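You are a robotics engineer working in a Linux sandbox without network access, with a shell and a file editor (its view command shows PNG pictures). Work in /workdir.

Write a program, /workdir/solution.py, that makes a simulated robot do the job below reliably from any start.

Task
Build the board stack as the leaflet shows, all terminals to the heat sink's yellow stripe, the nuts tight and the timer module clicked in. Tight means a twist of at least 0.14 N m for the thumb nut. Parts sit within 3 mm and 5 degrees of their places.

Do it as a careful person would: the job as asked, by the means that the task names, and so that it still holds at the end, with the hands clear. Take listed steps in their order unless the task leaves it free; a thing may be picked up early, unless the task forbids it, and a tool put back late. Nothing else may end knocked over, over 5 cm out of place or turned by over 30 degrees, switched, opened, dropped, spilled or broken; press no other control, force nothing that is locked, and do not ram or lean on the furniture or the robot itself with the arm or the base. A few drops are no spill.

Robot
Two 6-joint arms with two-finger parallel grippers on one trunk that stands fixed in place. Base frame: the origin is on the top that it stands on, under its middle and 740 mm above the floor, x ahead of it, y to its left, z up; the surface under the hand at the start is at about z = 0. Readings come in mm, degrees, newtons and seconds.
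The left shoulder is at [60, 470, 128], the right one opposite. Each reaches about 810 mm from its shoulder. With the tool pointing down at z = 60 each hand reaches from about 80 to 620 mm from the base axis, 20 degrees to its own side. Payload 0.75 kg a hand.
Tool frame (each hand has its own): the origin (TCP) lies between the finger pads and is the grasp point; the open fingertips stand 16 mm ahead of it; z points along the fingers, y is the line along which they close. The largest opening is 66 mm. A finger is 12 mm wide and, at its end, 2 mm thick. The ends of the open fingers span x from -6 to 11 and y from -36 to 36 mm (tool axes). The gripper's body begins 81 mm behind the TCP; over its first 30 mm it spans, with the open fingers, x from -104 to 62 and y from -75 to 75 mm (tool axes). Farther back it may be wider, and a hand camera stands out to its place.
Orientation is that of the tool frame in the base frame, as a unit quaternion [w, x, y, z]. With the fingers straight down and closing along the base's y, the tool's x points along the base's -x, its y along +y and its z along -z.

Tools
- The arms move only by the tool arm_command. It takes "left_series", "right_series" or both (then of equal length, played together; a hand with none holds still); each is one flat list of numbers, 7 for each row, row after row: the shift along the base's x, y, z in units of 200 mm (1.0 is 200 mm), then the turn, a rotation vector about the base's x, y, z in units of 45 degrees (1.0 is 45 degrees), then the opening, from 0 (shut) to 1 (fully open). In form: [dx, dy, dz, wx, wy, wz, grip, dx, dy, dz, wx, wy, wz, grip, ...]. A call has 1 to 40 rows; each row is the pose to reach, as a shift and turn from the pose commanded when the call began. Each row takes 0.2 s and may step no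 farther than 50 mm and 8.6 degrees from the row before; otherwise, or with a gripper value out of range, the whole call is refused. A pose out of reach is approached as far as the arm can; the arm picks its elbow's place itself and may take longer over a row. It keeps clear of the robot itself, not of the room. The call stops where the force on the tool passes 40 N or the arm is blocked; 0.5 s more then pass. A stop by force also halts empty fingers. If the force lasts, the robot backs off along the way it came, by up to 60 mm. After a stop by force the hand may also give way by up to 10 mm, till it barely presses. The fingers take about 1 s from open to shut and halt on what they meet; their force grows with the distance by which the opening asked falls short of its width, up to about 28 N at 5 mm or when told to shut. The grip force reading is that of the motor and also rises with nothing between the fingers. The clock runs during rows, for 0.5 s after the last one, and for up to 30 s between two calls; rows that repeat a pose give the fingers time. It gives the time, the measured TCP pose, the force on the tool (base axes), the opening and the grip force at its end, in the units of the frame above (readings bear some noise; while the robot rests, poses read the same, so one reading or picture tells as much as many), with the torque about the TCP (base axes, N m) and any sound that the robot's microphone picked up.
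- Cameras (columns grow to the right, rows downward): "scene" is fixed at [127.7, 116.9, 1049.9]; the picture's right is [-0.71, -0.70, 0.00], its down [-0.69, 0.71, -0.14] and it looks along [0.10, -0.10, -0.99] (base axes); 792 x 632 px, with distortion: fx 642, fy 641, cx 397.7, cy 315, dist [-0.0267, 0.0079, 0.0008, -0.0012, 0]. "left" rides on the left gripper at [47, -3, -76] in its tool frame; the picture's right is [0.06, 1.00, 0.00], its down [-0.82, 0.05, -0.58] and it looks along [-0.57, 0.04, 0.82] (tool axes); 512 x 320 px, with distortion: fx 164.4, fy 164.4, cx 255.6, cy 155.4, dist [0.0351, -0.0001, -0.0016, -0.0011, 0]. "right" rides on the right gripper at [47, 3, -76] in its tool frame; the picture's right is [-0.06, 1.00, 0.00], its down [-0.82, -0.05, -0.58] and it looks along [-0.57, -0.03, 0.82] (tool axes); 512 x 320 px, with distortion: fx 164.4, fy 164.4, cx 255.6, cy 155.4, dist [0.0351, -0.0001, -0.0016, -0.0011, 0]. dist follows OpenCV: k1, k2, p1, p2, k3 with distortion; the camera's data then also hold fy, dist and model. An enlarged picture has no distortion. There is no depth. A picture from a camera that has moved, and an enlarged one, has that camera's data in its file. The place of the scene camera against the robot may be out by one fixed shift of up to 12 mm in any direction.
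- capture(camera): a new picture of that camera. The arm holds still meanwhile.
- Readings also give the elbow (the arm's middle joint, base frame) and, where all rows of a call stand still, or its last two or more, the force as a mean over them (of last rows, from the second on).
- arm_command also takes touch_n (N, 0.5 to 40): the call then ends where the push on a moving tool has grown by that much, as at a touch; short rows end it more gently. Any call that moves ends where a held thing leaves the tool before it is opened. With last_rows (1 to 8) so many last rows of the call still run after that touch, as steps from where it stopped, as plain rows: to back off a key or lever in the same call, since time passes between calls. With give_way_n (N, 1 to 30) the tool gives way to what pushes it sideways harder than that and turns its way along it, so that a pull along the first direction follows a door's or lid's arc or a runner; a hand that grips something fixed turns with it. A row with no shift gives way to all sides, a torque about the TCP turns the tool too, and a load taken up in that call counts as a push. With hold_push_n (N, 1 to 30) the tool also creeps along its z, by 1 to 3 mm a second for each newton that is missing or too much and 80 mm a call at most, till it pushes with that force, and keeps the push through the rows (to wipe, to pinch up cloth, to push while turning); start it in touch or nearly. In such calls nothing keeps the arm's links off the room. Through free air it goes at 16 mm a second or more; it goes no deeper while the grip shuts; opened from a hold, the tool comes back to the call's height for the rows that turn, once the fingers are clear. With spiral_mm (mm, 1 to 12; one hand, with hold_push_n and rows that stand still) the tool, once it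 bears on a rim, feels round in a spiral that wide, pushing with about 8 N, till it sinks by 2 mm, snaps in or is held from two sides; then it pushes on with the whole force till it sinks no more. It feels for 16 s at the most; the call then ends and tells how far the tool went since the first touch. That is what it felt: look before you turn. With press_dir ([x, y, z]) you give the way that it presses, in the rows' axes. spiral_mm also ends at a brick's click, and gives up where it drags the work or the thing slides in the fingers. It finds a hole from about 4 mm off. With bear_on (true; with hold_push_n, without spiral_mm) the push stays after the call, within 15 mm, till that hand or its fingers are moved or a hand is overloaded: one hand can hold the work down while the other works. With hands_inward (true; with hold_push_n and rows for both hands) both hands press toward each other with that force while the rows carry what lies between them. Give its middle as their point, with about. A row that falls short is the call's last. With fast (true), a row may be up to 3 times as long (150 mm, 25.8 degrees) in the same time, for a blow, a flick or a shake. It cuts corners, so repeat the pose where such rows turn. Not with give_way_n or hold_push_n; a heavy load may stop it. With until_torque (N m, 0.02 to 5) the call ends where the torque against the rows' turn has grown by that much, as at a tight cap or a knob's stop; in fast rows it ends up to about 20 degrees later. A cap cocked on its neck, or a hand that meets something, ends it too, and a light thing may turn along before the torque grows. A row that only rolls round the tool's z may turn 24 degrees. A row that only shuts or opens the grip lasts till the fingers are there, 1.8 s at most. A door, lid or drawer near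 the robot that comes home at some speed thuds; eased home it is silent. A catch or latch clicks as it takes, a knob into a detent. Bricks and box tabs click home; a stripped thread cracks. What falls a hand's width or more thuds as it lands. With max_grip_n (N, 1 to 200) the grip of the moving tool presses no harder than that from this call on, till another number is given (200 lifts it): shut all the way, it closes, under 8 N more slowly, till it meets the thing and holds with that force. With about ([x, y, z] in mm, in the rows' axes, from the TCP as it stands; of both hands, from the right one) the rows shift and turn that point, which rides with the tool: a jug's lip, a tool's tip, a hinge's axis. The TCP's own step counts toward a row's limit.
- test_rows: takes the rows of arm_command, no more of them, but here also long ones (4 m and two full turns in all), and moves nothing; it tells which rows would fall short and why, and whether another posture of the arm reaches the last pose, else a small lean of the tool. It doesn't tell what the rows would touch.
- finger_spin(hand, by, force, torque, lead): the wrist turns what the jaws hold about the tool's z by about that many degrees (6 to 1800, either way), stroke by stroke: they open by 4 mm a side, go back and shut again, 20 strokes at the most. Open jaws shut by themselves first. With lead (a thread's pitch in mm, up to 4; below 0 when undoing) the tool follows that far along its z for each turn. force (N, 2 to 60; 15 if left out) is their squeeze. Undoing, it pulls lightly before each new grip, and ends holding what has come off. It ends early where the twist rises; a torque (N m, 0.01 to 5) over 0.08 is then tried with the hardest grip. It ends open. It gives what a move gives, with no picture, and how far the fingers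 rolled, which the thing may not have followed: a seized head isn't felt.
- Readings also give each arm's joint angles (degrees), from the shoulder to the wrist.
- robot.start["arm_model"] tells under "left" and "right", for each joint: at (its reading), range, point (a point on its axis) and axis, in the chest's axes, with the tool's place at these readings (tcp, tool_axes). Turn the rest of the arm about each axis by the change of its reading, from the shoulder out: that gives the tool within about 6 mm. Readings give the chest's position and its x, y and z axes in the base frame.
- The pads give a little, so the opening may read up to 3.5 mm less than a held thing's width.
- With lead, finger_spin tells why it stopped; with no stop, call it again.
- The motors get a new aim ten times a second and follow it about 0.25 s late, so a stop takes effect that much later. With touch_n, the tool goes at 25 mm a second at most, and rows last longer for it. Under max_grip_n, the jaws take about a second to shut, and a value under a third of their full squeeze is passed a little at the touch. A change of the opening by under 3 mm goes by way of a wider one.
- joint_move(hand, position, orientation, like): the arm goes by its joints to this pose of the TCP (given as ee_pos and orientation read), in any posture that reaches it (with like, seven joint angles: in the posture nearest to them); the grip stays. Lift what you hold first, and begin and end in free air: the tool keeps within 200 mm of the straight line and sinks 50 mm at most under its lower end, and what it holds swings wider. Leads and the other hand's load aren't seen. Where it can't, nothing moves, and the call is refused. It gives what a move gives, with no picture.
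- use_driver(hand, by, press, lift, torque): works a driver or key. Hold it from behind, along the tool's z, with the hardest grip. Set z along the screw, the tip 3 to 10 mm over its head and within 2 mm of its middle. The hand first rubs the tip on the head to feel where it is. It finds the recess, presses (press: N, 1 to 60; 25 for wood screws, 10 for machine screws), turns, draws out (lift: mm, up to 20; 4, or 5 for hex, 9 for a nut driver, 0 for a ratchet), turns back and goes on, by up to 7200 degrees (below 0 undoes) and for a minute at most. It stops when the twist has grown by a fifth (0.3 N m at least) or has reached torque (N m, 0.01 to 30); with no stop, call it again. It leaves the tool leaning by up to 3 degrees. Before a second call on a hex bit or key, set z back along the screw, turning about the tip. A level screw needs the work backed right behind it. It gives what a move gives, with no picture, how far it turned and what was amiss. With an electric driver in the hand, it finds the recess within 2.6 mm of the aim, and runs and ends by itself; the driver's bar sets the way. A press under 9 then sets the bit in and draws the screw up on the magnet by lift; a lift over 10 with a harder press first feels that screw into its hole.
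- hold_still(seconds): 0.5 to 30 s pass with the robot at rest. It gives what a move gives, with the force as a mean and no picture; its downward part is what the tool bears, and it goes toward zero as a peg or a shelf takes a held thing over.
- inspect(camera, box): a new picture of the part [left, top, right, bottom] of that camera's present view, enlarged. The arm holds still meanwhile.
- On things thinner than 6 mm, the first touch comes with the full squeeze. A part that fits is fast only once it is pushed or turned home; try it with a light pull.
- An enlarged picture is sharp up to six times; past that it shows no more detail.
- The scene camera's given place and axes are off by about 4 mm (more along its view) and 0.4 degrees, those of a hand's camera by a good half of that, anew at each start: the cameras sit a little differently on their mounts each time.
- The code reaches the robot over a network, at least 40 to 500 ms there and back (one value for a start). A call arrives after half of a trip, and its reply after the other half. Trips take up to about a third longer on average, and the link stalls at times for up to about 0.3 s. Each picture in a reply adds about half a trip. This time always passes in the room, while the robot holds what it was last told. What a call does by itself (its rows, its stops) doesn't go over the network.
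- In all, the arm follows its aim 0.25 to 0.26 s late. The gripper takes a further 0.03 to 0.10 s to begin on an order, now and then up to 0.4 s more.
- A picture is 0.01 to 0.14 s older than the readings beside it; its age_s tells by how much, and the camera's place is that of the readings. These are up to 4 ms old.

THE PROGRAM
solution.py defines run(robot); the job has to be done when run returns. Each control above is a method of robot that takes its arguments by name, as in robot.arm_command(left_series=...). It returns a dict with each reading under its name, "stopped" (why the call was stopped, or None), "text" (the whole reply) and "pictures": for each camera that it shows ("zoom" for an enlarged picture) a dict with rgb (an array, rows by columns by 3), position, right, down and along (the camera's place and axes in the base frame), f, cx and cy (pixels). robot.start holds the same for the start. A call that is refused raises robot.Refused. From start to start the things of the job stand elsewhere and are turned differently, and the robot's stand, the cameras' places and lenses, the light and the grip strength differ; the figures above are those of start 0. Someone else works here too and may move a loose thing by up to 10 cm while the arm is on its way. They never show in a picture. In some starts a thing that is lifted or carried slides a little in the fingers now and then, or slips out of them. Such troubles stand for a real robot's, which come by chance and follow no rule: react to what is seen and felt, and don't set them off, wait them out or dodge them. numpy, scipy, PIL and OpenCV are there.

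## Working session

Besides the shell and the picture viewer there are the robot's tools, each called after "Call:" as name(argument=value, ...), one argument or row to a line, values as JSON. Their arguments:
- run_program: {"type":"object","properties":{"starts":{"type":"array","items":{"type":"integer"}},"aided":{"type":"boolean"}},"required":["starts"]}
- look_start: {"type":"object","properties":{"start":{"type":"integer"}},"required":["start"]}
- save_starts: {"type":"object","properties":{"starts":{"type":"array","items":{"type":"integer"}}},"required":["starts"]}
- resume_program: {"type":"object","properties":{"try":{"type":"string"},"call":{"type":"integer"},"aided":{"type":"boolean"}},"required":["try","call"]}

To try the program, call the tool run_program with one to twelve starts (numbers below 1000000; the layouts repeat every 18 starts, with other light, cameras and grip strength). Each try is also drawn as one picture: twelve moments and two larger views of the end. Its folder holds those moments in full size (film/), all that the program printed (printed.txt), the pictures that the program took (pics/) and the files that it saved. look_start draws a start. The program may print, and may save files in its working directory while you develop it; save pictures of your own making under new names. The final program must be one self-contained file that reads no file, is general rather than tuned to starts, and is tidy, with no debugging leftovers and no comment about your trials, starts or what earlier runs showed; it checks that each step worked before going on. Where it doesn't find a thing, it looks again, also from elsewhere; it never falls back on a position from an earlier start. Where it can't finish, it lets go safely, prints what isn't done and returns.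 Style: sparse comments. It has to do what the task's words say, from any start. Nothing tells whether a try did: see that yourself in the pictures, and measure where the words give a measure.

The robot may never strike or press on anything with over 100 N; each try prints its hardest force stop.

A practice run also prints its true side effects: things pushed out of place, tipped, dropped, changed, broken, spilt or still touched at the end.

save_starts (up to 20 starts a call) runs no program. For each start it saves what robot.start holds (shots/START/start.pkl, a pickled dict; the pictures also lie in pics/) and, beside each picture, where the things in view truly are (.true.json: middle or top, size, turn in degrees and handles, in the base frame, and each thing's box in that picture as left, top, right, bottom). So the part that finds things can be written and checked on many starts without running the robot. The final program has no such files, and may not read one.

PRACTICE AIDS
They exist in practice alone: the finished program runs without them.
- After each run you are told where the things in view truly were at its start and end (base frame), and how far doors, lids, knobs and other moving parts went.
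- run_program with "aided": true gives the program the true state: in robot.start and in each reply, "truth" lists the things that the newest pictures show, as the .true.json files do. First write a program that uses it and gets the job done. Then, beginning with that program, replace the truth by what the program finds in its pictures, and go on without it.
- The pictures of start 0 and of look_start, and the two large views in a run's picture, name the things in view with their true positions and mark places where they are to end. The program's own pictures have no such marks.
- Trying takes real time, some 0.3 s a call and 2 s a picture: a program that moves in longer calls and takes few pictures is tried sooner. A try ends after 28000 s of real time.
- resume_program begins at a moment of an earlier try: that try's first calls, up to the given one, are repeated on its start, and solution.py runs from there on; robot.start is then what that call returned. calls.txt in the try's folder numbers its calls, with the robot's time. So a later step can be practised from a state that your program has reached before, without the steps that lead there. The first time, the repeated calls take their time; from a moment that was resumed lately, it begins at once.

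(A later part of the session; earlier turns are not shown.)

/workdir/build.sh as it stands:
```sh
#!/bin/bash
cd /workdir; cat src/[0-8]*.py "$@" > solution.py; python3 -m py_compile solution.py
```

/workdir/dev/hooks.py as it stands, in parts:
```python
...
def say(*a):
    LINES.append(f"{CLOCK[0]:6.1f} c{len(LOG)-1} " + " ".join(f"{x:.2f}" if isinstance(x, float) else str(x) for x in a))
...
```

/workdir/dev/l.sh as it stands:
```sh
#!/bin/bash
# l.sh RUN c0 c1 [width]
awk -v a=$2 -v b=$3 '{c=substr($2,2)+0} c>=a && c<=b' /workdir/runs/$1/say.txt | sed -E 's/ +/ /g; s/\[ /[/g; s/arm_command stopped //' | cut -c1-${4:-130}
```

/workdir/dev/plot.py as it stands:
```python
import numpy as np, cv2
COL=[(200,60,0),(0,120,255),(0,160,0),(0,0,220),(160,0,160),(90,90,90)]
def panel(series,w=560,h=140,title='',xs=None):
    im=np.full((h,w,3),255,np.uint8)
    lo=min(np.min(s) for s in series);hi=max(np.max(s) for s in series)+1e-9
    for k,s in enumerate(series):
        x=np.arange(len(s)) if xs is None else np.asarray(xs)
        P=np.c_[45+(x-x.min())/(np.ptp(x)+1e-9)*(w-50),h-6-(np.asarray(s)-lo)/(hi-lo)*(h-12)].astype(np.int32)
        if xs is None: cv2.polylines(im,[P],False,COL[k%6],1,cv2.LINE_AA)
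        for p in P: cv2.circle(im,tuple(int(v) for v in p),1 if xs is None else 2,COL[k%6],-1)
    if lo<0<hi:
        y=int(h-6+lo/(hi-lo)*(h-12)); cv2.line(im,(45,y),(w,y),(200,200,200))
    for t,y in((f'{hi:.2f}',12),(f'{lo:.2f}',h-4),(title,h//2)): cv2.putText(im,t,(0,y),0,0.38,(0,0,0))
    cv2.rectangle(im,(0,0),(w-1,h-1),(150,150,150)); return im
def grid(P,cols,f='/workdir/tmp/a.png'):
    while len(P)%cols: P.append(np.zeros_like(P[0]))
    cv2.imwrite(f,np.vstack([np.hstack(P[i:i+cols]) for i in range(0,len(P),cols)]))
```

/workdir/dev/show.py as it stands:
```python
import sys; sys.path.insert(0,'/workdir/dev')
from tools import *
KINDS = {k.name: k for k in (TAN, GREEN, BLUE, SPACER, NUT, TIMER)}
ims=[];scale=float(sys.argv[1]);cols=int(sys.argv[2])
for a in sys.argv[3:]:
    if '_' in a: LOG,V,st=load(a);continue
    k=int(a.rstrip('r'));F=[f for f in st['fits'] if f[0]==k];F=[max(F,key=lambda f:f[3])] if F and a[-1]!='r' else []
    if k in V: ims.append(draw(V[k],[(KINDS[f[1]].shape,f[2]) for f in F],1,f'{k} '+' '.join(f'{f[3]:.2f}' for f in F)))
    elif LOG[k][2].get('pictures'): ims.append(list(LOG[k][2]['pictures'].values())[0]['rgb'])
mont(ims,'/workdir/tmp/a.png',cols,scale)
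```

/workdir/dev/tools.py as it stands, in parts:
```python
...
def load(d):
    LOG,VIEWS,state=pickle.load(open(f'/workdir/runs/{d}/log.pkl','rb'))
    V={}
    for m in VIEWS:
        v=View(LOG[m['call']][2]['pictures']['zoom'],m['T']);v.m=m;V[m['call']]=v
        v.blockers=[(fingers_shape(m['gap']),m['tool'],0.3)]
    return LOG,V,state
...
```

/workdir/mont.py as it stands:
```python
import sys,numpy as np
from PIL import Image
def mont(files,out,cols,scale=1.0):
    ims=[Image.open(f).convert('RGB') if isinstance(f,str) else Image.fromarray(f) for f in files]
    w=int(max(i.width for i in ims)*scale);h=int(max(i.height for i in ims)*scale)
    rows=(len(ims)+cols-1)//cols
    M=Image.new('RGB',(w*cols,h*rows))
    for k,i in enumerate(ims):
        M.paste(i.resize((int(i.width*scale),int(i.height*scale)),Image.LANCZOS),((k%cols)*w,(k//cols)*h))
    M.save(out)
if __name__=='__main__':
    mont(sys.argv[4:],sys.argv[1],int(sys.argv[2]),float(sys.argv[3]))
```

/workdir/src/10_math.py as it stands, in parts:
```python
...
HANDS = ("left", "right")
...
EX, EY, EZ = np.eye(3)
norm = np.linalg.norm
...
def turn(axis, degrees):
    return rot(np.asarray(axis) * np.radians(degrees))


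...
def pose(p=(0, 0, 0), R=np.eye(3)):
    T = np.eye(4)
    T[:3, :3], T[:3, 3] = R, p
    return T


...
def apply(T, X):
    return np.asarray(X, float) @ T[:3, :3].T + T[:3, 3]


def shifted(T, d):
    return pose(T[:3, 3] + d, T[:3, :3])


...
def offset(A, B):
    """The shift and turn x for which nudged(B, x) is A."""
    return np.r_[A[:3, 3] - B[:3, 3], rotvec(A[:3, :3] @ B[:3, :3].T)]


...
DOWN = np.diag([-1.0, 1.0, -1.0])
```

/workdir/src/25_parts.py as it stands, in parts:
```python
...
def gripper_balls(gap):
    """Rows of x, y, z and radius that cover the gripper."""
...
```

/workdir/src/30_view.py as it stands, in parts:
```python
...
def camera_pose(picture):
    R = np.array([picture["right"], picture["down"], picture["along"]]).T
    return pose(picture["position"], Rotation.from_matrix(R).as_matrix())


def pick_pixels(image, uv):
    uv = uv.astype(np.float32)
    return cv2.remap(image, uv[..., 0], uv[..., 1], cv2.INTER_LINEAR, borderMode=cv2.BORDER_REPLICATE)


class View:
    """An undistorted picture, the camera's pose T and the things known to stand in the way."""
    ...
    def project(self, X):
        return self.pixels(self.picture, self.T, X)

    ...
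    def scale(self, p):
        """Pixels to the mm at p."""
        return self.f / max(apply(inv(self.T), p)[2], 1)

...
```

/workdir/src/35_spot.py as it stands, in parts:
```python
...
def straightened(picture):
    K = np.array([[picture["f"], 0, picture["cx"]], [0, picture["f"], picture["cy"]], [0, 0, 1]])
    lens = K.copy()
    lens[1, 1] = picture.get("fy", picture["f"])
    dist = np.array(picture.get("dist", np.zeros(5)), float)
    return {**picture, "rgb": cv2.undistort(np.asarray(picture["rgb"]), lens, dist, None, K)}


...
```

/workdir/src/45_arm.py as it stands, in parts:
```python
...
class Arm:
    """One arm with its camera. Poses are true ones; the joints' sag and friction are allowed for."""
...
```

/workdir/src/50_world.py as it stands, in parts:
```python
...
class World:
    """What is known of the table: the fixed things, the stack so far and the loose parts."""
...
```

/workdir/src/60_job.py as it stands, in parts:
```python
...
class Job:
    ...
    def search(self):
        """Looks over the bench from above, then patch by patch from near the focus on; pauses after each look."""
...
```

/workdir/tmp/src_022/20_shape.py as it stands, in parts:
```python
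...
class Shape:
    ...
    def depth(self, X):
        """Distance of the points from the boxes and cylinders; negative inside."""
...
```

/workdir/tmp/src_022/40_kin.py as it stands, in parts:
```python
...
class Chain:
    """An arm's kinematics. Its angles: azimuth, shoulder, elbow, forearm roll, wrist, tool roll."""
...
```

```bash
cd /workdir && dev/l.sh 023_start14 215 232 170; python3 - <<'E'
import pickle
LOG,_,_=pickle.load(open('runs/023_start14/log.pkl','rb'))
for i in list(range(220,236))+list(range(304,316)):
    n,k,r=LOG[i]
    if n=='arm_command':
        h='left' if 'left_series' in k else 'right'; print(i,h,r[h+'_joint angles'])
E
```

```text
 355.1 c215 move left [90. 297. 303.] [-1.56 2.45 2.35 -0.46 -0.27 0.02]
 355.1 c216 saw blu[184. 328.] thu[249. 232.]
 358.1 c217 move left [90. 79. 264.] [-2.02 2.16 1. -0.07 0.13 -0.05]
 358.1 c218 saw thu[95. -150.] spa[198. -77.] spa[67. 34.]
 360.9 c219 move left [395. 76. 265.] [0.38 1.06 1.84 -0.04 0.01 -0.02]
 360.9 c220 saw thu[368. 6.]
 363.3 c221 move left [396. 294. 303.] [1.98 0.69 -1.31 0.22 -0.07 0.3 ]
 363.3 c222 saw thu[248. 230.]
 365.8 c223 move left [226. 464. 303.] [-1.78 -0.45 2.15 -0.09 -0.83 0.17]
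 365.8 c224 saw blu[180. 324.]
 368.0 c225 move left [181. 463. 285.] [0.17 0.66 1.08 0.18 -0.97 0.19]
 368.0 c226 saw
 369.8 c227 STOPPED short ['row 3 (row 3: joint 5 at its end (1 is at the shoulder); short by 6.0 mm and 2.0 degrees)']
 369.8 c227 move left [-61. 269. 303.] [211.45 169.58 8.18 20.62 8.35 105.59]
 369.8 c228 saw
 371.3 c229 STOPPED short ['row 2 (row 2: joint 5 at its end (1 is at the shoulder); short by 5.0 mm and 2.0 degrees)']
 371.3 c229 move left [-114. 124. 303.] [261.59 309.85 11.96 2.66 17.75 -16.21]
 371.3 c230 saw
 374.6 c231 move left [304. 418. 210.] [-0.9 -0.38 3.18 0.06 -0.34 -0.39]
 379.3 c232 move right [-116. -100. 298.] [0.91 -0.52 0.16 -0.02 -0.3 -0.28]
221 left [22.4, 4.9, 0.0, 70.0, 9.5, 99.7, 146.3]
223 left [-7.8, -33.8, 0.0, 105.8, 13.2, 105.7, 117.2]
225 left [-6.5, -28.2, 0.0, 107.8, 11.3, 121.4, 122.2]
227 left [5.5, -33.7, 0.0, 105.6, 11.5, 125.4, 119.4]
229 left [7.7, -34.5, 0.0, 105.1, 11.8, 125.5, 118.6]
231 left [11.0, -17.3, 0.0, 110.8, 3.5, 88.3, 1.0]
232 right [116.9, 4.8, 0.0, 70.5, -7.0, 100.3, -125.2]
234 right [90.5, -35.4, 0.0, 107.0, -3.4, 100.1, -151.2]
305 right [137.9, -44.0, 0.0, 111.3, -8.9, 110.2, -106.4]
307 right [9.1, -17.2, 0.0, 110.9, 1.5, 88.1, -3.5]
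308 left [112.6, -28.4, 0.0, 102.4, 2.7, 117.6, -4.9]
310 left [97.4, -36.0, 0.0, 101.5, 4.7, 125.3, 5.4]
312 left [96.4, -36.4, 0.0, 101.6, 4.8, 125.5, 5.3]
314 left [94.7, -36.4, 0.0, 101.6, 4.3, 125.4, 4.3]
```

```bash
cd /workdir && cat > dev/rows.py <<'E'
import pickle,sys,numpy as np
np.set_printoptions(precision=1,suppress=True,linewidth=200)
LOG,_,_=pickle.load(open(f'/workdir/runs/{sys.argv[1]}/log.pkl','rb'))
for i in range(int(sys.argv[2]),int(sys.argv[3])+1):
    n,k,r=LOG[i]
    if n=='arm_command':
        h='left' if 'left_series' in k else 'right';R=np.array(k[h+'_series']).reshape(-1,7)*[200,200,200,45,45,45,66]
        print(i,len(R),R[-1],'|',r[h+'_ee_pos'],'F',r[h+'_ft_force'],r[h+'_finger_gap'],np.array(r[h+'_joint angles'])[[0,1,3,4,5,6]])
        if str(i) in sys.argv[4:]: print(R)
E
python3 dev/rows.py 023_start9 285 300 289;  python3 dev/rows.py 023_start6 459 462
```

```text
285 40 [ 0.   0.   0.  -0.   0.   0.  17.5] | [376.0, 51.4, 109.2] F [4.0, -5.9, 5.3] 19.1 [ 51.9  37.2  57.1   2.7  86.8 -84.7]
286 1 [ 0.  0.  0.  0.  0.  0. 30.] | [376.0, 52.5, 109.4] F [-1.9, 3.6, -2.1] 30.3 [ 51.9  37.2  57.1   2.6  87.  -84.7]
287 9 [ 0.  -0.   0.   0.   0.   0.2 30. ] | [376.8, 52.4, 113.1] F [3.3, -4.1, 1.9] 30.3 [ 51.8  36.7  57.1   2.6  86.8 -84.7]
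288 40 [-0.1  0.  -0.   0.   0.  -0.2 17.5] | [375.8, 51.5, 113.7] F [-2.2, 2.8, -0.2] 19.1 [ 51.9  36.9  56.7   2.7  87.2 -84.7]
289 7 [ 5.4  0.9  0.1  2.5  3.8 89.9 13. ] | [380.9, 53.1, 116.7] F [-4.1, 4.9, -0.5] 18.8 [51.4 36.9 56.1  2.7 87.4  4.7]
[[ 0.  -0.   0.   0.   0.   0.1 26. ]
 [ 0.  -0.   0.   0.   0.   0.1 26. ]
 [ 1.4 -0.6  0.1  0.6  0.9 22.5 26. ]
 [ 2.9 -0.7  0.1  1.2  1.9 45.  26. ]
 [ 4.3 -0.1  0.1  1.9  2.8 67.4 26. ]
 [ 5.4  0.9  0.1  2.5  3.8 89.9 26. ]
 [ 5.4  0.9  0.1  2.5  3.8 89.9 13. ]]
290 6 [ -5.4  -0.9  -0.1  -2.5  -3.8 -89.9  13. ] | [377.5, 52.7, 116.5] F [0.2, 0.3, 9.1] 18.8 [ 51.6  36.8  56.5   2.8  87.5 -84.3]
291 1 [ 0.  0.  0.  0.  0.  0. 30.] | [377.6, 52.2, 115.1] F [2.9, -2.3, 2.1] 29.7 [ 51.8  36.7  56.8   2.6  87.1 -84.7]
292 9 [ 0.  -0.   0.   0.   0.   0.7 30. ] | [376.4, 52.9, 110.7] F [-1.9, 3.1, -1.7] 29.7 [ 51.8  36.9  57.3   2.6  86.8 -84.2]
293 9 [-0.  -0.   0.3 -0.   0.   0.  30. ] | [375.9, 52.0, 113.3] F [-2.0, 2.4, -2.4] 29.7 [ 51.9  36.9  56.8   2.6  87.2 -84.1]
294 7 [ 5.4  1.   0.1  2.5  3.7 89.2 13. ] | [380.7, 53.3, 116.8] F [-4.1, 5.2, -0.5] 18.6 [51.3 36.9 56.2  2.8 87.4  4.4]
295 6 [ -5.4  -0.9  -0.1  -2.5  -3.8 -89.9  13. ] | [377.6, 52.9, 116.3] F [0.2, 0.7, 6.4] 18.6 [ 51.7  36.6  56.7   2.6  87.3 -84.1]
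296 1 [ 0.  0.  0.  0.  0.  0. 30.] | [377.4, 52.9, 116.4] F [-4.2, 5.6, -1.5] 29.9 [ 51.7  36.6  56.7   2.6  87.4 -84.7]
297 9 [ 0.  -0.   0.   0.   0.   0.9 30. ] | [376.1, 52.2, 116.1] F [-4.6, 6.0, -2.3] 29.9 [ 51.9  36.7  56.7   2.7  87.4 -84.1]
298 9 [ 0.   0.  -0.4  0.   0.   0.  30. ] | [376.2, 52.6, 112.3] F [-0.4, -0.2, 0.2] 29.9 [ 51.9  36.9  57.    2.5  87.  -83.7]
299 7 [ 5.4  0.9  0.2  2.4  3.7 88.9 13. ] | [381.2, 53.0, 117.5] F [-2.5, 3.8, 1.6] 18.9 [51.3 36.9 56.   2.9 87.5  4.5]
300 6 [ -5.4  -0.9  -0.1  -2.5  -3.8 -89.9  13. ] | [376.9, 52.3, 116.8] F [1.1, -1.9, 9.3] 18.5 [ 51.8  36.7  56.5   2.7  87.5 -84. ]
459 40 [ 0.   0.   0.  -0.   0.   0.  17.5] | [377.1, 27.6, 114.1] F [4.0, -5.9, 7.5] 19.0 [ 52.8  42.1  47.4   4.2  90.9 -83.5]
460 40 [ 0.   0.   0.  -0.   0.   0.  17.5] | [376.6, 27.4, 112.6] F [5.3, -7.0, 5.7] 19.0 [ 52.9  41.8  48.2   4.2  90.1 -83.9]
461 7 [ 6.1 -0.1  0.1  4.1  5.3 89.7 13. ] | [381.5, 28.0, 120.1] F [-5.5, 6.0, -1.4] 12.8 [52.5 42.1 46.3  4.1 91.4  5.3]
462 1 [ 0.   0.   0.   0.   0.   0.  24.8] | [381.5, 28.0, 119.8] F [-6.6, 9.4, -2.9] 24.9 [52.5 42.3 45.8  4.1 91.8  5.3]
```

```bash
cd /workdir && dev/l.sh 023_start3 150 175 170 | grep -v "settle\|glide"; dev/l.sh 023_start3 316 324 170; python3 dev/show.py 0.7 3 023_start3 151 160 322 && echo ok
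```

```text
 261.3 c153 grip 0.00 -> 49.70 30.80
 265.2 c155 STOPPED in row 8 (left hand): the held thing left the tool; the commanded pose is now the measured one
 266.8 c156 grip 66.00 -> 65.50 0.00
 267.8 c157 TROUBLE Slip('the green board slipped out of the fingers') 
 269.2 c158 move left [88. 210. 200.] [-2.59 3.61 -0.76 -0.31 -0.05 -0.89]
 271.8 c160 saw gre[12. 240.]
 271.8 c160 plan green board [12. 240. 9.] left 0.58 leans 0 0 [194. -30. 80.]
 274.1 c161 move left [10. 242. 104.] [-2.04 3.14 -0.57 -0.04 -0.13 -0.65]
 274.1 c162 saw gre[8. 240.]
 274.1 c162 fit_part green board 0.86 185 [12.2 240.1 9.7] yaw 176.1 tilt 12.6 TRUTH stacking board [23.0, 257.0, 18.0] yaw 176.0 tilt 12
 274.1 c162 examined [12.2 240.1 9.7] yaw 176.1 tilt 12.6 TRUTH stacking board [23.0, 257.0, 18.0] yaw 176.0 tilt 12
 274.1 c162 plan green board [12. 240. 10.] left 0.55 leans 12 0 [194. -30. 80.]
 276.4 c163 move left [7. 232. 56.] [-0.47 4.57 -1.88 0.17 -0.38 -0.55]
 278.8 c165 saw gre[12. 240.]
 278.8 c165 examined [12.1 239.4 9.8] yaw 176.2 tilt 12.6 0.92/185 TRUTH stacking board [23.0, 257.0, 18.0] yaw 176.0 tilt 12
 282.4 c167 grip 0.00 -> 49.20 30.30
 288.1 c169 move left [194. -30. 148.] [-2.13 0.85 0.38 -0.35 0.3 -0.08]
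 288.1 c170 held [4.28 2.14 18.85] tilt 0.62 0.91/155 0.90/154 0.69/119
 295.7 c174 grip 61.20 -> 61.50 0.10
 493.3 c316 grip 22.90 -> 22.80 0.10
 494.8 c317 glide [0. -0.2 -4.8 -0.7 0.3 0. ] F [-1.0, 0.3, -3.8] gap 22.80
 494.8 c318 confirmed [-0.09 -0.13 0.26 0.21 0. 0. ] 0.96/72
 496.1 c320 sink 0.90 69 off [-0.33 0.15 0.15 -0.44 0.01 0.12] res [0.14 -0.92 -0.62 0.4 -0. -0.11]
 496.1 c320 DONE 9 spacer
 496.1 c320 STEP 10 blue board (0, 0, 86.60000000000001)
 496.1 c320 plan blue board [16. 88. 9.] right 205.42 leans 30 30 [193. -31. 106.]
 499.4 c321 move right [38. 82. 101.] [-0.07 -0.07 -1.86 -0.17 -0.18 -0.07]
 499.4 c322 saw blu[20. 84.]
 499.4 c322 fit_part blue board 0.92 221 [18.1 83.8 1.3] yaw -10.9 tilt 0.3 TRUTH stacking board [31.0, 102.0, 9.0] yaw -11.0 tilt 0
 499.4 c322 examined [18.1 83.8 1.3] yaw -10.9 tilt 0.3 TRUTH stacking board [31.0, 102.0, 9.0] yaw -11.0 tilt 0
 499.4 c322 plan blue board [18. 84. 1.] right 241.97 leans 30 30 [193. -31. 106.]
 499.4 c322 TROUBLE Trouble('the blue board cannot be reached') 
 502.5 c323 grip 66.00 -> 66.10 0.10
 503.5 c324 glide [0.4 0. 0.6 -0.1 -0.2 0.1] F [-2.1, -6.2, -2.4] gap 66.10
 503.5 c324 plan blue board [18. 84. 1.] right 241.98 leans 30 30 [193. -31. 106.]
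ok
```

```bash
cd /workdir && python3 - <<'E'
import sys; sys.path.insert(0,'dev')
from tools import *
for r in sorted(glob.glob('runs/023_*')):
    LOG,_,st=pickle.load(open(r+'/log.pkl','rb'));S=st['sink'];off=S[:2,3]-(np.round((S[:2,3]-(8,40))/50)*50+(8,40))
    s=pickle.loads(st['snaps'][0][1])
    print(r[9:],off.round(1),[a[0][6:8].round(1) for a in s['arms']],[a[0][6:8].round(1) for a in st['arms']],LOG[0][2]['chest position'],[Chain(LOG[0][2],h).shoulder.round() for h in HANDS])
    del LOG
E
```

```text
start1 [-7.5 -6.2] [array([-4.4, -9.4]), array([-12.1,  -4.8])] [array([-4.6, -9.5]), array([-13.7,  -4.6])] [0.0, -0.0, 128.1] [array([ 60., 470., 128.]), array([  60., -470.,  128.])]
start10 [-4.5 -4.5] [array([-7.8, -1.7]), array([-9.4,  1.1])] [array([-10.4,  -1.8]), array([-8.7,  0.8])] [0.1, -0.1, 128.0] [array([ 60., 470., 128.]), array([  60., -470.,  128.])]
start11 [-6.  -5.3] [array([-16. ,  -0.7]), array([-6.8, -7.2])] [array([-16.8,  -1.5]), array([-4.8, -6.8])] [-0.1, -0.2, 127.9] [array([ 60., 470., 128.]), array([  60., -470.,  128.])]
start12 [-9.2 -3.3] [array([-16.7,  -5. ]), array([-13.2,  -0.2])] [array([-17.1,  -4.4]), array([-12.4,   0.4])] [-0.0, -0.1, 128.0] [array([ 60., 470., 128.]), array([  60., -470.,  128.])]
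start14 [-12.6   6. ] [array([-21. ,   3.3]), array([-18.9,   7.1])] [array([-19.9,   3.8]), array([-17.2,   7.4])] [-0.1, 0.1, 127.9] [array([ 60., 470., 128.]), array([  60., -470.,  128.])]
start15 [-3.7 16.4] [array([ 3.8, 18.3]), array([-3.7, 16.7])] [array([ 3.4, 18.1]), array([-2.5, 16.6])] [-0.2, 0.1, 128.2] [array([ 60., 470., 128.]), array([  60., -470.,  128.])]
start16 [-8.7  4.3] [array([-7.1,  5.5]), array([-8.2,  6.3])] [array([-7.1,  5.8]), array([-7.5,  6.7])] [-0.1, 0.0, 128.0] [array([ 60., 470., 128.]), array([  60., -470.,  128.])]
start3 [-12.1 -17.9] [array([-15.3, -17.7]), array([ -9.9, -16.9])] [array([-13.4, -18.1]), array([ -8.3, -17.4])] [0.1, -0.0, 128.1] [array([ 60., 470., 128.]), array([  60., -470.,  128.])]
start6 [ -1. -18.] [array([ -2.3, -20.4]), array([  3.7, -20.1])] [array([ -1.6, -20.3]), array([  4.2, -20.2])] [0.2, -0.0, 128.1] [array([ 60., 470., 128.]), array([  60., -470.,  128.])]
start7 [-11.6 -10.3] [array([-9.2, -8.3]), array([-16.1,  -7.4])] [array([-7.2, -8.5]), array([-16.1,  -6.4])] [-0.2, 0.1, 128.0] [array([ 60., 470., 128.]), array([  60., -470.,  128.])]
start8 [-2.5  1.2] [array([-4.8,  3. ]), array([-4.2,  1.1])] [array([-5.6,  3.1]), array([-4.3,  1.8])] [-0.0, 0.1, 128.1] [array([ 60., 470., 128.]), array([  60., -470.,  128.])]
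start9 [2.5 1.3] [array([-2. , -1.6]), array([12.1,  2.5])] [array([-0.8, -1.5]), array([12.6,  2.5])] [0.0, 0.2, 127.9] [array([ 60., 470., 128.]), array([  60., -470.,  128.])]
```

View /workdir/tmp/a.png

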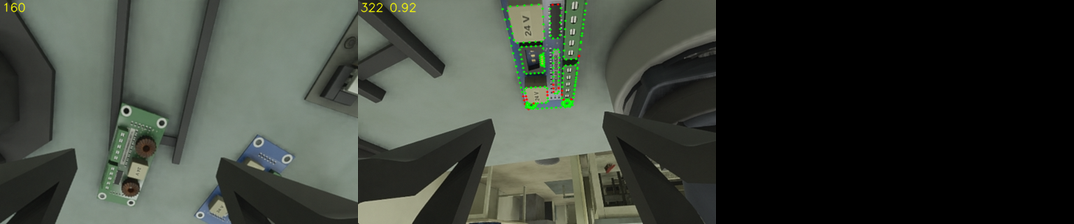

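```bash
cd /workdir && cat > dev/moved.py <<'E'
import pickle,sys,numpy as np
# loose things that moved while the tool was elsewhere
for run in sys.argv[1:]:
    LOG,_,_=pickle.load(open(f'/workdir/runs/{run}/log.pkl','rb'))
    known=[];pos={}
    for i,(n,k,r) in enumerate(LOG):
        for h in('left','right'):
            if h+'_ee_pos' in r: pos[h]=np.array(r[h+'_ee_pos'])
        for t in r.get('truth') or []:
            c=np.array(t['centre'])
            if c[2]>36 and 'leaf' not in t['name'] and 'sink' not in t['name']: continue
            if any(a==t['name'] and np.linalg.norm(c-b)<5 for a,b in known): continue
            d=min(np.linalg.norm(p-c) for p in pos.values())
            near=min([(np.linalg.norm(c-b),tuple(b)) for a,b in known if a==t['name']],default=(999,0))
            known.append((t['name'],c))
            if i>30 and d>35 and near[0]<130: print(run[4:],i,n[:4],t['name'],c,t.get('tilt'),'nearest known',np.array(near[1]),'tool',int(d))
E
python3 dev/moved.py 023_start{3,6,7,8,11,12,14,15,16} 2>&1 | head -40
cat > dev/exp4.py <<'E'
def run(robot):
    out = []
    for hand in ('left',):
        arm = Arm(robot, hand)
        s = arm.chain.shoulder * (1, 1, 0)
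        for centre, dirs in ((np.zeros(3), (0, 45, 90, 135)), (s, (0, -90))):
            for d, roll, z in itertools.product(dirs, range(0, 360, 45), (20, 110)):
                u = turn(EZ, d)[:, 0]
                rs = np.arange(260, 59, -6)
                R = turn(EZ, d + roll) @ DOWN
                Ts = [pose(centre + u * r + z * EZ, R) for r in rs]
                rows = [np.r_[offset(T, arm.sent), 66] for T in Ts]
                series = np.array(rows) / [*[200] * 3, *[np.pi / 4] * 3, 66]
                try:
                    r = robot.test_rows(**{hand + '_series': series.ravel().tolist()})['text']
                except robot.Refused as e:
                    r = 'REFUSED ' + str(e)
                out.append((hand, centre, d, roll, z, rs, Ts, r))
    pickle.dump(out, open('map.pkl', 'wb'))
E
./build.sh dev/hooks.py dev/exp4.py
```

```text
start3 52 arm_ stacking board [ 31. 107.   9.] 0 nearest known [ 35. 126.   9.] tool 53
start3 55 arm_ stacking board [ 31. 102.   9.] 0 nearest known [ 31. 107.   9.] tool 140
start8 186 arm_ spacer [143.  -4.  12.] 0 nearest known [197. -18.  12.] tool 89
start12 272 arm_ thumb nut [112.   4.   7.] 0 nearest known [125.  75.  20.] tool 93
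start14 72 arm_ spacer [275. -77.  18.] 3 nearest known [298. -74.  18.] tool 73
start14 73 insp spacer [231. -81.  18.] 50 nearest known [275. -77.  18.] tool 99
start14 74 arm_ spacer [211. -84.  12.] 90 nearest known [231. -81.  18.] tool 170
start15 194 arm_ spacer [388. -72.  12.] 0 nearest known [337. -90.  12.] tool 84
start15 195 insp spacer [403. -67.  12.] 0 nearest known [388. -72.  12.] tool 95
```

Call:
run_program(
  starts=[3],
  aided=true,
)

```text
start 3: the program ran to its end; ended at 11 s after 96 calls; force stops 0; side effects: none; picture: runs/024_start3/film.png
truly, at the start (base frame, mm): stacking board middle [242.0, 296.0, 21.0], turned -161.0 degrees; stacking board middle [21.0, 256.0, 18.0], turned 169.0 degrees; stacking board middle [35.0, 126.0, 9.0], turned -9.0 degrees; spacer middle [106.0, 45.0, 12.0], turned -77.0 degrees; spacer middle [272.0, -306.0, 18.0], turned -128.0 degrees; spacer middle [-75.0, -162.0, 12.0], turned -9.0 degrees; spacer middle [330.0, -408.0, 12.0], turned 95.0 degrees; spacer middle [472.0, -217.0, 12.0], turned -177.0 degrees; spacer middle [319.0, -47.0, 12.0], turned -15.0 degrees; spacer middle [419.0, -284.0, 12.0], turned 180.0 degrees; spacer middle [371.0, -324.0, 12.0], turned -176.0 degrees; thumb nut middle [17.0, -201.0, 7.0], turned -57.0 degrees; thumb nut middle [345.0, -164.0, 7.0], turned -106.0 degrees; thumb nut middle [234.0, -153.0, 7.0], turned 92.0 degrees; thumb nut middle [131.0, -128.0, 7.0], turned -123.0 degrees; timer module middle [313.0, 16.0, 14.0], turned 121.0 degrees
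truly, at the end (base frame, mm): stacking board middle [242.0, 296.0, 21.0], turned -161.0 degrees; stacking board middle [21.0, 256.0, 18.0], turned 169.0 degrees; stacking board middle [35.0, 126.0, 9.0], turned -9.0 degrees; spacer middle [106.0, 45.0, 12.0], turned -77.0 degrees; spacer middle [272.0, -306.0, 18.0], turned -128.0 degrees; spacer middle [-75.0, -162.0, 12.0], turned -9.0 degrees; spacer middle [330.0, -408.0, 12.0], turned 95.0 degrees; spacer middle [472.0, -217.0, 12.0], turned -177.0 degrees; spacer middle [319.0, -47.0, 12.0], turned -15.0 degrees; spacer middle [419.0, -284.0, 12.0], turned 180.0 degrees; spacer middle [371.0, -324.0, 12.0], turned -176.0 degrees; thumb nut middle [17.0, -201.0, 7.0], turned -57.0 degrees; thumb nut middle [345.0, -164.0, 7.0], turned -106.0 degrees; thumb nut middle [234.0, -153.0, 7.0], turned 92.0 degrees; thumb nut middle [131.0, -128.0, 7.0], turned -123.0 degrees; timer module middle [313.0, 16.0, 14.0], turned 121.0 degrees
```

```bash
cd /workdir && python3 - <<'E'
import pickle
o=pickle.load(open('runs/024_start3/map.pkl','rb'))
for i in (0,5,70): print(o[i][1:5],o[i][-1][:700],'\n')
E
```

```text
(array([0., 0., 0.]), 0, 0, 20) left hand would fall short: row 31, 32, 33, 34 (row 31: the arm would meet the robot's body; short by 7.0 mm and 0.0 degrees; no clear posture reaches the last pose from here; it does with the tool turned by [0.0, 15.0, 0.0] degrees about the base axes) 

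(array([0., 0., 0.]), 0, 90, 110) left hand would fall short: row 30, 31, 32, 33, 34 (row 30: joint 6 at its end (1 is at the shoulder); short by 6.0 mm and 1.0 degrees; no clear posture reaches the last pose from here; it does with the tool turned by [-11.0, 11.0, 0.0] degrees about the base axes) 

(array([ 60.1, 470. ,   0. ]), 0, 135, 20) left hand would fall short: row 17, 18, 19, 20, 21, 22, 23, 24, 25, 26, 27, 28, 29, 30, 31, 32, 33, 34 (row 17: the arm would meet the robot's body; short by 7.0 mm and 0.0 degrees; no clear posture reaches the last pose from here) 
```

```bash
cd /workdir && cat > tmp/map.py <<'E'
import sys,re; sys.path.insert(0,'dev')
from tools import *
o=pickle.load(open('runs/024_start3/map.pkl','rb'))
w=World(pose(),[(60,470,128),(60,-470,128)])
rows={}
for hand,c,d,roll,z,rs,Ts,t in o:
    m=re.search(r'\(row (\d+): ([^;]*); short by ([\d.]+)',t)
    if not m: s='ok'
    else:
        i=int(m[1])-1;T=shifted(Ts[i],turn(EZ,d)[:,0]*float(m[3]));b=gripper_balls(66);g=(w.stands.depth(apply(T,b[:,:3]))-b[:,3])
        s=f"{rs[i]+float(m[3]):.0f}:{g.min():.0f}" if 'body' in m[2] and i else m[2][:7]
    rows.setdefault((int(c[1]),d,z),[]).append(s.rjust(8))
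for k,v in rows.items(): print(str(k).ljust(16),*v)
E
python3 tmp/map.py
```

```text
(0, 0, 20)         87:-16    98:-9  107:-10  joint 6  122:-30   99:-11  107:-10    99:-8
(0, 0, 110)            ok       ok  joint 6  joint 6   92:-55       ok   68:-45       ok
(0, 45, 20)        91:-14  joint 6  joint 6   99:-11  125:-31   98:-12  107:-12    98:-9
(0, 45, 110)           ok  joint 6  joint 6       ok   99:-56       ok   73:-45       ok
(0, 90, 20)       joint 6  joint 6  106:-20   99:-13  134:-29   99:-11  107:-19    98:-9
(0, 90, 110)      joint 6  joint 6   90:-36   107:-7  115:-48   88:-17   90:-36   71:-18
(0, 135, 20)      joint 6  the arm  the arm   99:-15  144:-26   99:-13  107:-26  joint 6
(0, 135, 110)     joint 6  the arm  the arm    130:6  160:-10   113:-1  118:-15  joint 6
(470, 0, 20)        138:4   173:34   172:26   171:27  joint 6   173:28   173:27   172:33
(470, 0, 110)      73:-26   96:-20  104:-22   96:-23  joint 6   92:-27  103:-23  100:-16
(470, -90, 20)      136:2   161:22   172:25   172:27  joint 6  joint 6   172:25   173:33
(470, -90, 110)    72:-26   96:-20  104:-22   96:-23  joint 6  joint 6  103:-23  100:-16
```

```bash
cd /workdir && cat > tmp/tr.py <<'E'
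import sys; sys.path.insert(0,'dev')
from tools import *
ims=[]
for s in (3,14,6,11):
    p=straightened(pickle.load(open(f'shots/{s}/start.pkl','rb'))['pictures']['scene']);v=View(p,camera_pose(p));im=cv2.resize(v.rgb,None,fx=2,fy=2)
    rings=[(0,0,0,55),(0,0,60,55),(0,0,100,38)]+[(-0.27*(z-110),0,z,27) for z in (130,200,300,400)]+[(60,y,z,r) for y in (470,-470) for z,r in ((22,100),(80,66),(150,66))]
    for x,y,z,r in rings:
        cv2.polylines(im,[(2*v.project([(x+r*np.cos(a),y+r*np.sin(a),z) for a in np.arange(0,6.3,.2)])).astype(np.int32)],True,(255,0,0),1)
    c=(2*v.project((0,0,150))).astype(int);c=np.clip(c,(190,260),(1584-190,1264-260))
    ims.append(im[c[1]-260:c[1]+260,c[0]-190:c[0]+190])
mont(ims,'tmp/a.png',4,0.8)
E
python3 tmp/tr.py && echo ok
```

```text
ok
```

View /workdir/tmp/a.png

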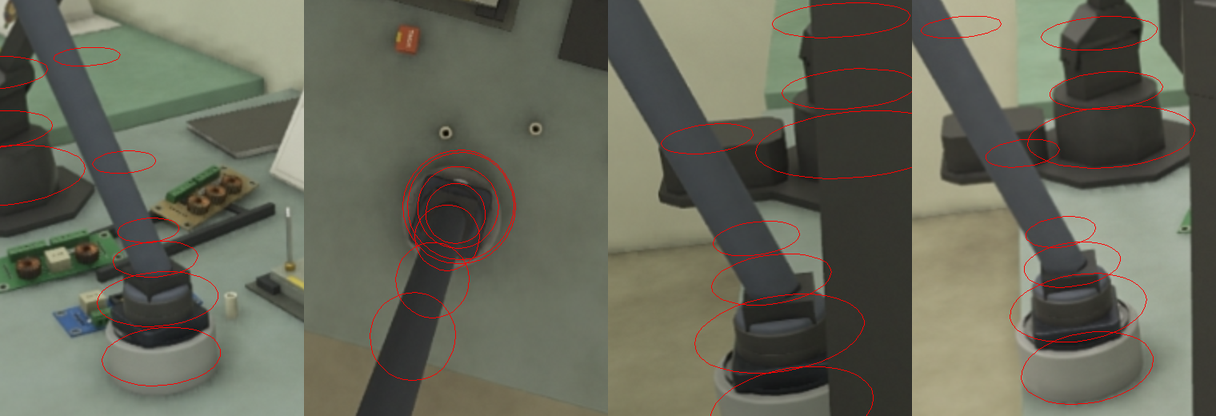

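```bash
cd /workdir; dev/l.sh 023_start14 200 480 150 | grep -E "saw .*spa|STEP|SCENE|plan|TROUBLE" | head -30; echo; dev/l.sh 023_start16 240 410 150 | grep -E "saw .*spa|STEP|SCENE|plan|TROUBLE" | head -24; echo;  dev/l.sh 023_start11 220 242 150 | grep -E "saw .*spa|STEP|SCENE|plan|TROUBLE" | head -20
```

```text
 333.0 c202 STEP 8 spacer (63, 22, 72.4)
 338.0 c204 SCENE
 338.0 c204 saw blu[184. 328.] tim[152. 98.] thu[367. 7.] thu[248. 229.] thu[148. -300.] thu[95. -149.] spa[198. -77.] spa[68. 35.]
 347.4 c210 saw tim[146. 97.] spa[198. -78.]
 349.6 c212 saw tim[152. 99.] spa[67. 34.]
 358.1 c218 saw thu[95. -150.] spa[198. -77.] spa[67. 34.]
 384.3 c237 saw thu[148. -302.] spa[199. -79.]
 434.1 c275 SCENE
 434.1 c275 saw blu[184. 328.] tim[152. 98.] thu[367. 7.] thu[248. 229.] thu[148. -300.] thu[95. -149.] spa[198. -77.] spa[69. 35.]
 441.9 c279 saw tim[151. 98.] spa[65. 33.] spa[198. -76.]
 456.2 c291 saw spa[69. 34.]
 463.5 c294 saw thu[94. -150.] spa[198. -78.]
 512.4 c338 plan spacer [69. 34. 14.] right 7.91 leans 20 20 [269. 27. 86.]
 517.0 c340 saw spa[68. 34.]
 517.0 c340 plan spacer [68. 34. 13.] right 8.02 leans 20 20 [269. 27. 86.]
 521.9 c343 saw spa[68. 34.]
 553.1 c358 STEP 9 spacer (63, -22, 72.4)
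 556.2 c360 SCENE
 556.2 c360 saw blu[184. 328.] tim[152. 99.] thu[367. 8.] thu[248. 230.] thu[148. -298.] thu[95. -148.] spa[198. -76.]
 565.8 c366 saw spa[197. -78.]
 576.3 c374 saw thu[95. -150.] spa[198. -77.]
 606.7 c393 saw thu[147. -301.] spa[198. -78.]
 659.8 c431 SCENE
 659.8 c431 saw blu[184. 328.] tim[152. 99.] thu[367. 8.] thu[248. 230.] thu[148. -298.] thu[95. -148.] spa[198. -76.]
 667.5 c435 saw tim[151. 98.] spa[198. -77.]
 690.3 c450 saw thu[95. -150.] spa[198. -79.]

 488.6 c246 STEP 9 spacer (63, -22, 72.4)
 492.1 c248 SCENE
 530.0 c265 saw tim[137. -109.] thu[140. 6.] spa[25. -97.]
 564.1 c283 saw spa[25. -97.]
 588.7 c298 saw spa[555. 529.]
 619.2 c322 saw spa[553. 500.] spa[556. 529.]
 623.4 c324 SCENE
 632.8 c328 saw thu[301. -310.] thu[275. -149.] spa[300. -314.]
 632.8 c328 plan spacer [300. -314. 14.] right 0.71 leans 0 0 [228. -21. 87.]
 644.5 c333 TROUBLE Mistake('the spacer was not where it was expected') 
 647.7 c335 saw tim[135. -111.] thu[140. 6.] thu[215. -67.] spa[24. -99.]
 670.1 c345 saw tim[136. -110.] thu[305. -300.] spa[24. -97.]
 719.8 c373 saw spa[26. -97.]
 754.2 c396 plan spacer [217. -78. 14.] right 0.26 leans 0 0 [227. -16. 87.]
 763.1 c401 TROUBLE Mistake('the spacer was not where it was expected') 
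 763.1 c401 plan spacer [26. -97. 14.] right 4.11 leans 20 20 [230. -24. 86.]
 768.2 c403 saw spa[25. -96.]
 768.2 c403 plan spacer [25. -96. 13.] right 3.55 leans 19 20 [229. -25. 86.]
 774.1 c406 saw spa[25. -96.]

 368.5 c220 STEP 9 spacer (63, -22, 72.4)
 368.5 c220 plan spacer [524. -23. 14.] right 10.15 leans 30 30 [327. -80. 87.]
 373.1 c224 TROUBLE Mistake('the spacer was not where it was expected') 
 373.1 c224 plan spacer [635. 477. 14.] left 3.86 leans 30 30 [328. -75. 87.]
 379.4 c227 saw spa[633. 466.] spa[635. 481.] spa[636. 498.] spa[637. 510.]
 379.4 c227 TROUBLE Mistake('the spacer was not where it was expected') 
 379.4 c227 plan spacer [635. 481. 14.] left 5.65 leans 30 30 [328. -75. 87.]
 382.4 c229 saw spa[635. 465.] spa[637. 491.]
 382.4 c229 TROUBLE Mistake('the spacer was not where it was expected') 
 382.4 c229 plan spacer [637. 491. 14.] left 5.12 leans 30 30 [328. -75. 87.]
 384.6 c231 saw spa[635. 465.] spa[636. 480.] spa[638. 503.]
 384.6 c231 TROUBLE Mistake('the spacer was not where it was expected') 
 384.6 c231 plan spacer [638. 503. 14.] left 4.24 leans 30 30 [328. -71. 84.]
 388.3 c233 saw spa[636. 476.] spa[638. 498.] spa[639. 511.]
 388.3 c233 TROUBLE Trouble('the spacer is out of reach') 
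 391.3 c235 plan spacer [639. 511. 14.] left 4.48 leans 30 30 [328. -71. 84.]
 393.3 c237 saw spa[636. 476.] spa[638. 505.]
 393.3 c237 TROUBLE Mistake('the spacer was not where it was expected') 
 393.3 c237 TROUBLE Trouble('the spacer is out of reach') 
 396.3 c239 TROUBLE Trouble('the spacer is out of reach') 
```

```bash
cd /workdir && for r in runs/023_*; do grep -B7 "TROUBLE Mistake" $r/say.txt | grep -E "fit_part" | sed -E "s/ +/ /g; s/\[ /[/g; s/^/${r:14}/; s/fit_part //; s/yaw [-0-9.]+ //g" | cut -c1-140; done; python3 dev/show.py 0.6 4 023_start14 50 79 84 023_start16 151 156 205 226 023_start7 101 && echo ok
```

```text
11 340.1 c199 spacer NONE [468.3 -25.1 14. ] tilt 0.0 TRUTH thumb nut [477.0, -24.0, 7.0] tilt 0
11 370.9 c222 spacer NONE [523.7 -22.7 14. ] tilt 0.0 TRUTH thumb nut [477.0, -24.0, 7.0] tilt 0
11 379.4 c227 spacer NONE [633.4 466. 14. ] tilt 0.0 TRUTH stacking board [410.0, 183.0, 9.0] tilt 0
11 382.4 c229 spacer NONE [634.8 465.2 14. ] tilt 0.0 TRUTH stacking board [410.0, 183.0, 9.0] tilt 0
11 384.6 c231 spacer NONE [636.5 480. 14. ] tilt 0.0 TRUTH stacking board [410.0, 183.0, 9.0] tilt 0
11 393.3 c237 spacer NONE [638.2 504.9 14. ] tilt 0.0 TRUTH stacking board [410.0, 183.0, 9.0] tilt 0
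12 400.4 c274 thumb nut NONE [116.9 73.8 7. ] tilt 0.9 TRUTH thumb nut [112.0, 4.0, 7.0] tilt 0
14 98.2 c51 spacer NONE [67. 34.7 14. ] tilt 0.0 TRUTH spacer [80.0, 28.0, 12.0] tilt 0
14 130.8 c73 spacer NONE [286.6 -67.8 14. ] tilt 0.0 TRUTH spacer [231.0, -81.0, 18.0] tilt 50
14 136.7 c77 spacer 0.83 69 [198.8 -77.3 12. ] tilt 90.0 TRUTH spacer [211.0, -84.0, 12.0] tilt 90
14 144.8 c80 spacer NONE [195.5 -79. 14. ] tilt 0.0 TRUTH spacer [211.0, -84.0, 12.0] tilt 90
14 152.6 c83 spacer NONE [228.3 -73.9 14. ] tilt 0.0 TRUTH spacer [211.0, -84.0, 12.0] tilt 90
15 156.6 c71 spacer NONE [213.7 106. 14. ] tilt 0.0 TRUTH thumb nut [215.0, 93.0, 7.0] tilt 0
15 358.5 c195 spacer NONE [333.7 -74.7 14. ] tilt 0.0 TRUTH spacer [331.0, -22.0, 46.0] tilt 0
16 305.6 c152 spacer NONE [554.9 501.4 14. ] tilt 0.0 TRUTH spacer [373.0, 56.0, 12.0] tilt 0
16 308.8 c154 spacer 0.62 41 [556.1 519.3 6. ] tilt 89.8 TRUTH spacer [373.0, 56.0, 12.0] tilt 0
16 314.8 c157 spacer NONE [556.2 522.8 14. ] tilt 0.0 TRUTH spacer [373.0, 56.0, 12.0] tilt 0
16 410.4 c204 spacer NONE [216.4 -78.5 14. ] tilt 0.0 TRUTH thumb nut [223.0, -72.0, 7.0] tilt 0
16 457.5 c227 spacer NONE [25.5 -96.2 14. ] tilt 0.0 TRUTH spacer [35.0, -102.0, 12.0] tilt 0
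16 641.9 c331 spacer NONE [300.5 -313.5 14. ] tilt 0.0 TRUTH thumb nut [311.0, -302.0, 13.0] tilt 0
16 760.4 c399 spacer NONE [217.1 -78.3 14. ] tilt 0.0 TRUTH thumb nut [223.0, -72.0, 7.0] tilt 0
3 99.4 c54 spacer NONE [-6.3 121.6 1.4] tilt 89.8 TRUTH stacking board [31.0, 107.0, 9.0] tilt 0
3 389.2 c242 spacer NONE [498. 417.2 14. ] tilt 0.0 TRUTH notebook [468.0, 470.0, 7.0] tilt 0
3 394.3 c246 spacer NONE [504.2 455.5 14. ] tilt 0.0 TRUTH notebook [468.0, 470.0, 7.0] tilt 0
6 275.4 c148 spacer NONE [527.2 51.3 14. ] tilt 0.0 TRUTH thumb nut [459.0, 55.0, 7.0] tilt 0
6 285.9 c153 spacer NONE [585.7 -104.1 14. ] tilt 0.0 TRUTH spacer [533.0, -134.0, 12.0] tilt 0
6 415.6 c222 spacer NONE [524. -16.1 14. ] tilt 0.0 TRUTH thumb nut [459.0, 55.0, 7.0] tilt 0
7 178.0 c102 spacer NONE [246. -117.3 14. ] tilt 0.0 TRUTH thumb nut [250.0, -118.0, 13.0] tilt 0
8 159.8 c80 spacer NONE [328.3 -422.1 14. ] tilt 0.0 TRUTH spacer [320.0, -403.0, 18.0] tilt 0
8 372.1 c187 spacer NONE [191.9 -16.1 14. ] tilt 0.0 TRUTH spacer [143.0, -4.0, 12.0] tilt 0Traceback (most recent call last):
  File "/workdir/dev/show.py", line 10, in <module>
    mont(ims,'/workdir/tmp/a.png',cols,scale)
    ~~~~^^^^^^^^^^^^^^^^^^^^^^^^^^^^^^^^^^^^^
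  File "/workdir/mont.py", line 5, in mont
    w=int(max(i.width for i in ims)*scale);h=int(max(i.height for i in ims)*scale)
          ~~~^^^^^^^^^^^^^^^^^^^^^^
ValueError: max() iterable argument is empty
```

```bash
cd /workdir && python3 dev/show.py 0.6 4 023_start14 51 77 80 023_start16 227 204 023_start3 50 54 023_start6 148 && echo ok; dev/l.sh 023_start3 48 56 150
```

```text
ok
 89.7 c49 sink 0.92 169 off [0.45 0.63 0.19 -0.6 0.19 0.1 ] res [-0.34 -1.04 -0.18 0.43 -0.09 -0.09]
 89.7 c49 DONE 0 tan board
 89.7 c49 STEP 1 spacer (-63, 22, 46.2)
 89.7 c49 plan spacer [-7. 125. 14.] left 0.81 leans 10 10 [218. 40. 61.]
 92.4 c50 move left [-3. 133. 83.] [-2.51 6.92 -18.2 2.06 -0.54 -0.65]
 92.4 c51 saw blu[24. 108.]
 92.4 c51 fit_part spacer 0.71 59 [-6.3 121.6 1.4] yaw -12.8 tilt 89.8 TRUTH stacking board [35.0, 126.0, 9.0] yaw -9.0 tilt 0
 92.4 c51 examined [-6.3 121.6 1.4] yaw -12.8 tilt 89.8 TRUTH stacking board [35.0, 126.0, 9.0] yaw -9.0 tilt 0
 92.4 c51 plan spacer [-6. 122. 1.] left 32.82 leans 35 55 [223. 44. 53.]
 97.0 c52 move left [-13. 123. 42.] [-3.71 1.05 -6.75 -1.22 -1.69 -0.09]
 99.4 c53 settle [-3.7 0.6 -4.9 -1.7 -1.8 -0. ] elbow 106
 99.4 c54 saw
 99.4 c54 fit_part spacer NONE [-6.3 121.6 1.4] yaw -12.8 tilt 89.8 TRUTH stacking board [31.0, 107.0, 9.0] yaw -11.0 tilt 0
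 101.4 c55 move left [-16. 123. 151.] [0.13 7.54 -12.65 1.93 -0.12 -0.14]
 101.4 c56 saw gre[12. 236.] blu[16. 84.] spa[94. 26.]
 101.4 c56 TROUBLE Mistake('the spacer was not where it was expected') 0.19/16
 101.4 c56 plan spacer [94. 26. 14.] left 2.99 leans 20 20 [222. 39. 59.]
```

View /workdir/tmp/a.png

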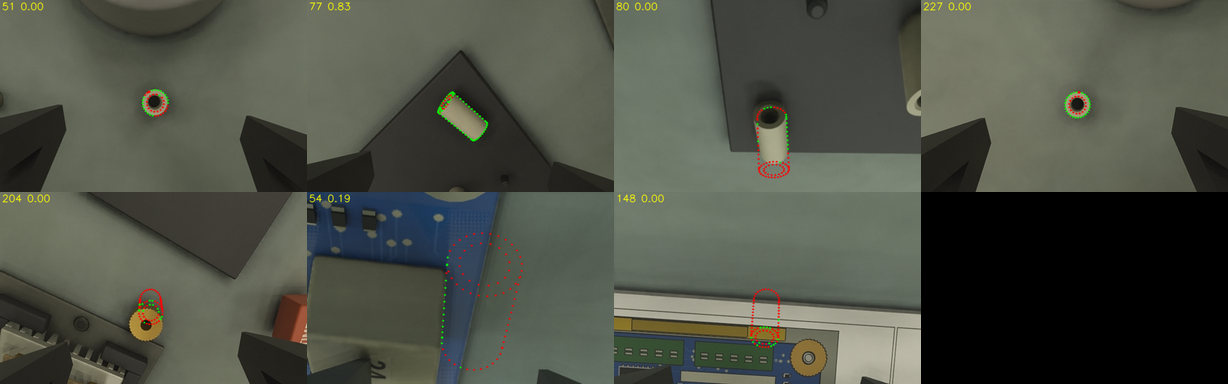

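```bash
cd /workdir && cat > tmp/sp.py <<'E'
import sys; sys.path.insert(0,'dev')
from tools import *
D=[]
for r in sorted(glob.glob('runs/023_*'))+sorted(glob.glob('runs/022_*')):
    LOG,V,st=load(r[5:]);S=st['sink'];off=np.r_[S[:2,3]-(np.round((S[:2,3]-(8,40))/50)*50+(8,40)),0]
    calls={int(l.split()[1][1:]) for l in open(r+'/say.txt') if ' fit_part' in l}
    for k in sorted(calls):
        F=[f for f in st['fits'] if f[0]==k]
        if k in V and F:
            v=V[k];f=F[-1];th=[t for t in LOG[k][2]['truth'] if t['name'][-5:]==f[1][-5:] and norm(t['centre']+off-f[2][:3,3])<(30 if 'board' in f[1] else 14)]
            D.append((r[5:],k,v.picture,v.m,S,f[1],f[2],f[3],th and (th[0]['centre']+off,th[0].get('tilt'))))
    del LOG,V
pickle.dump(D,open('tmp/exam.pkl','wb'));print(len(D))
ims=[]
for d in D:
    if (d[0][4:],d[1]) in (('start14',51),('start16',227),('start14',340),('start16',403)) and d[0]<'024' and d[0]>'023':
        v=View(d[2],d[3]['T']);p=d[6][:3,3];g=np.linspace(-1,1,200)*v.scale(p)*12
        ims.append(pick_pixels(v.rgb,np.stack(np.meshgrid(g,g),-1)+v.project(p)))
mont(ims,'tmp/a.png',4,1)
E
python3 tmp/sp.py && echo ok
```

```text
352
ok
```

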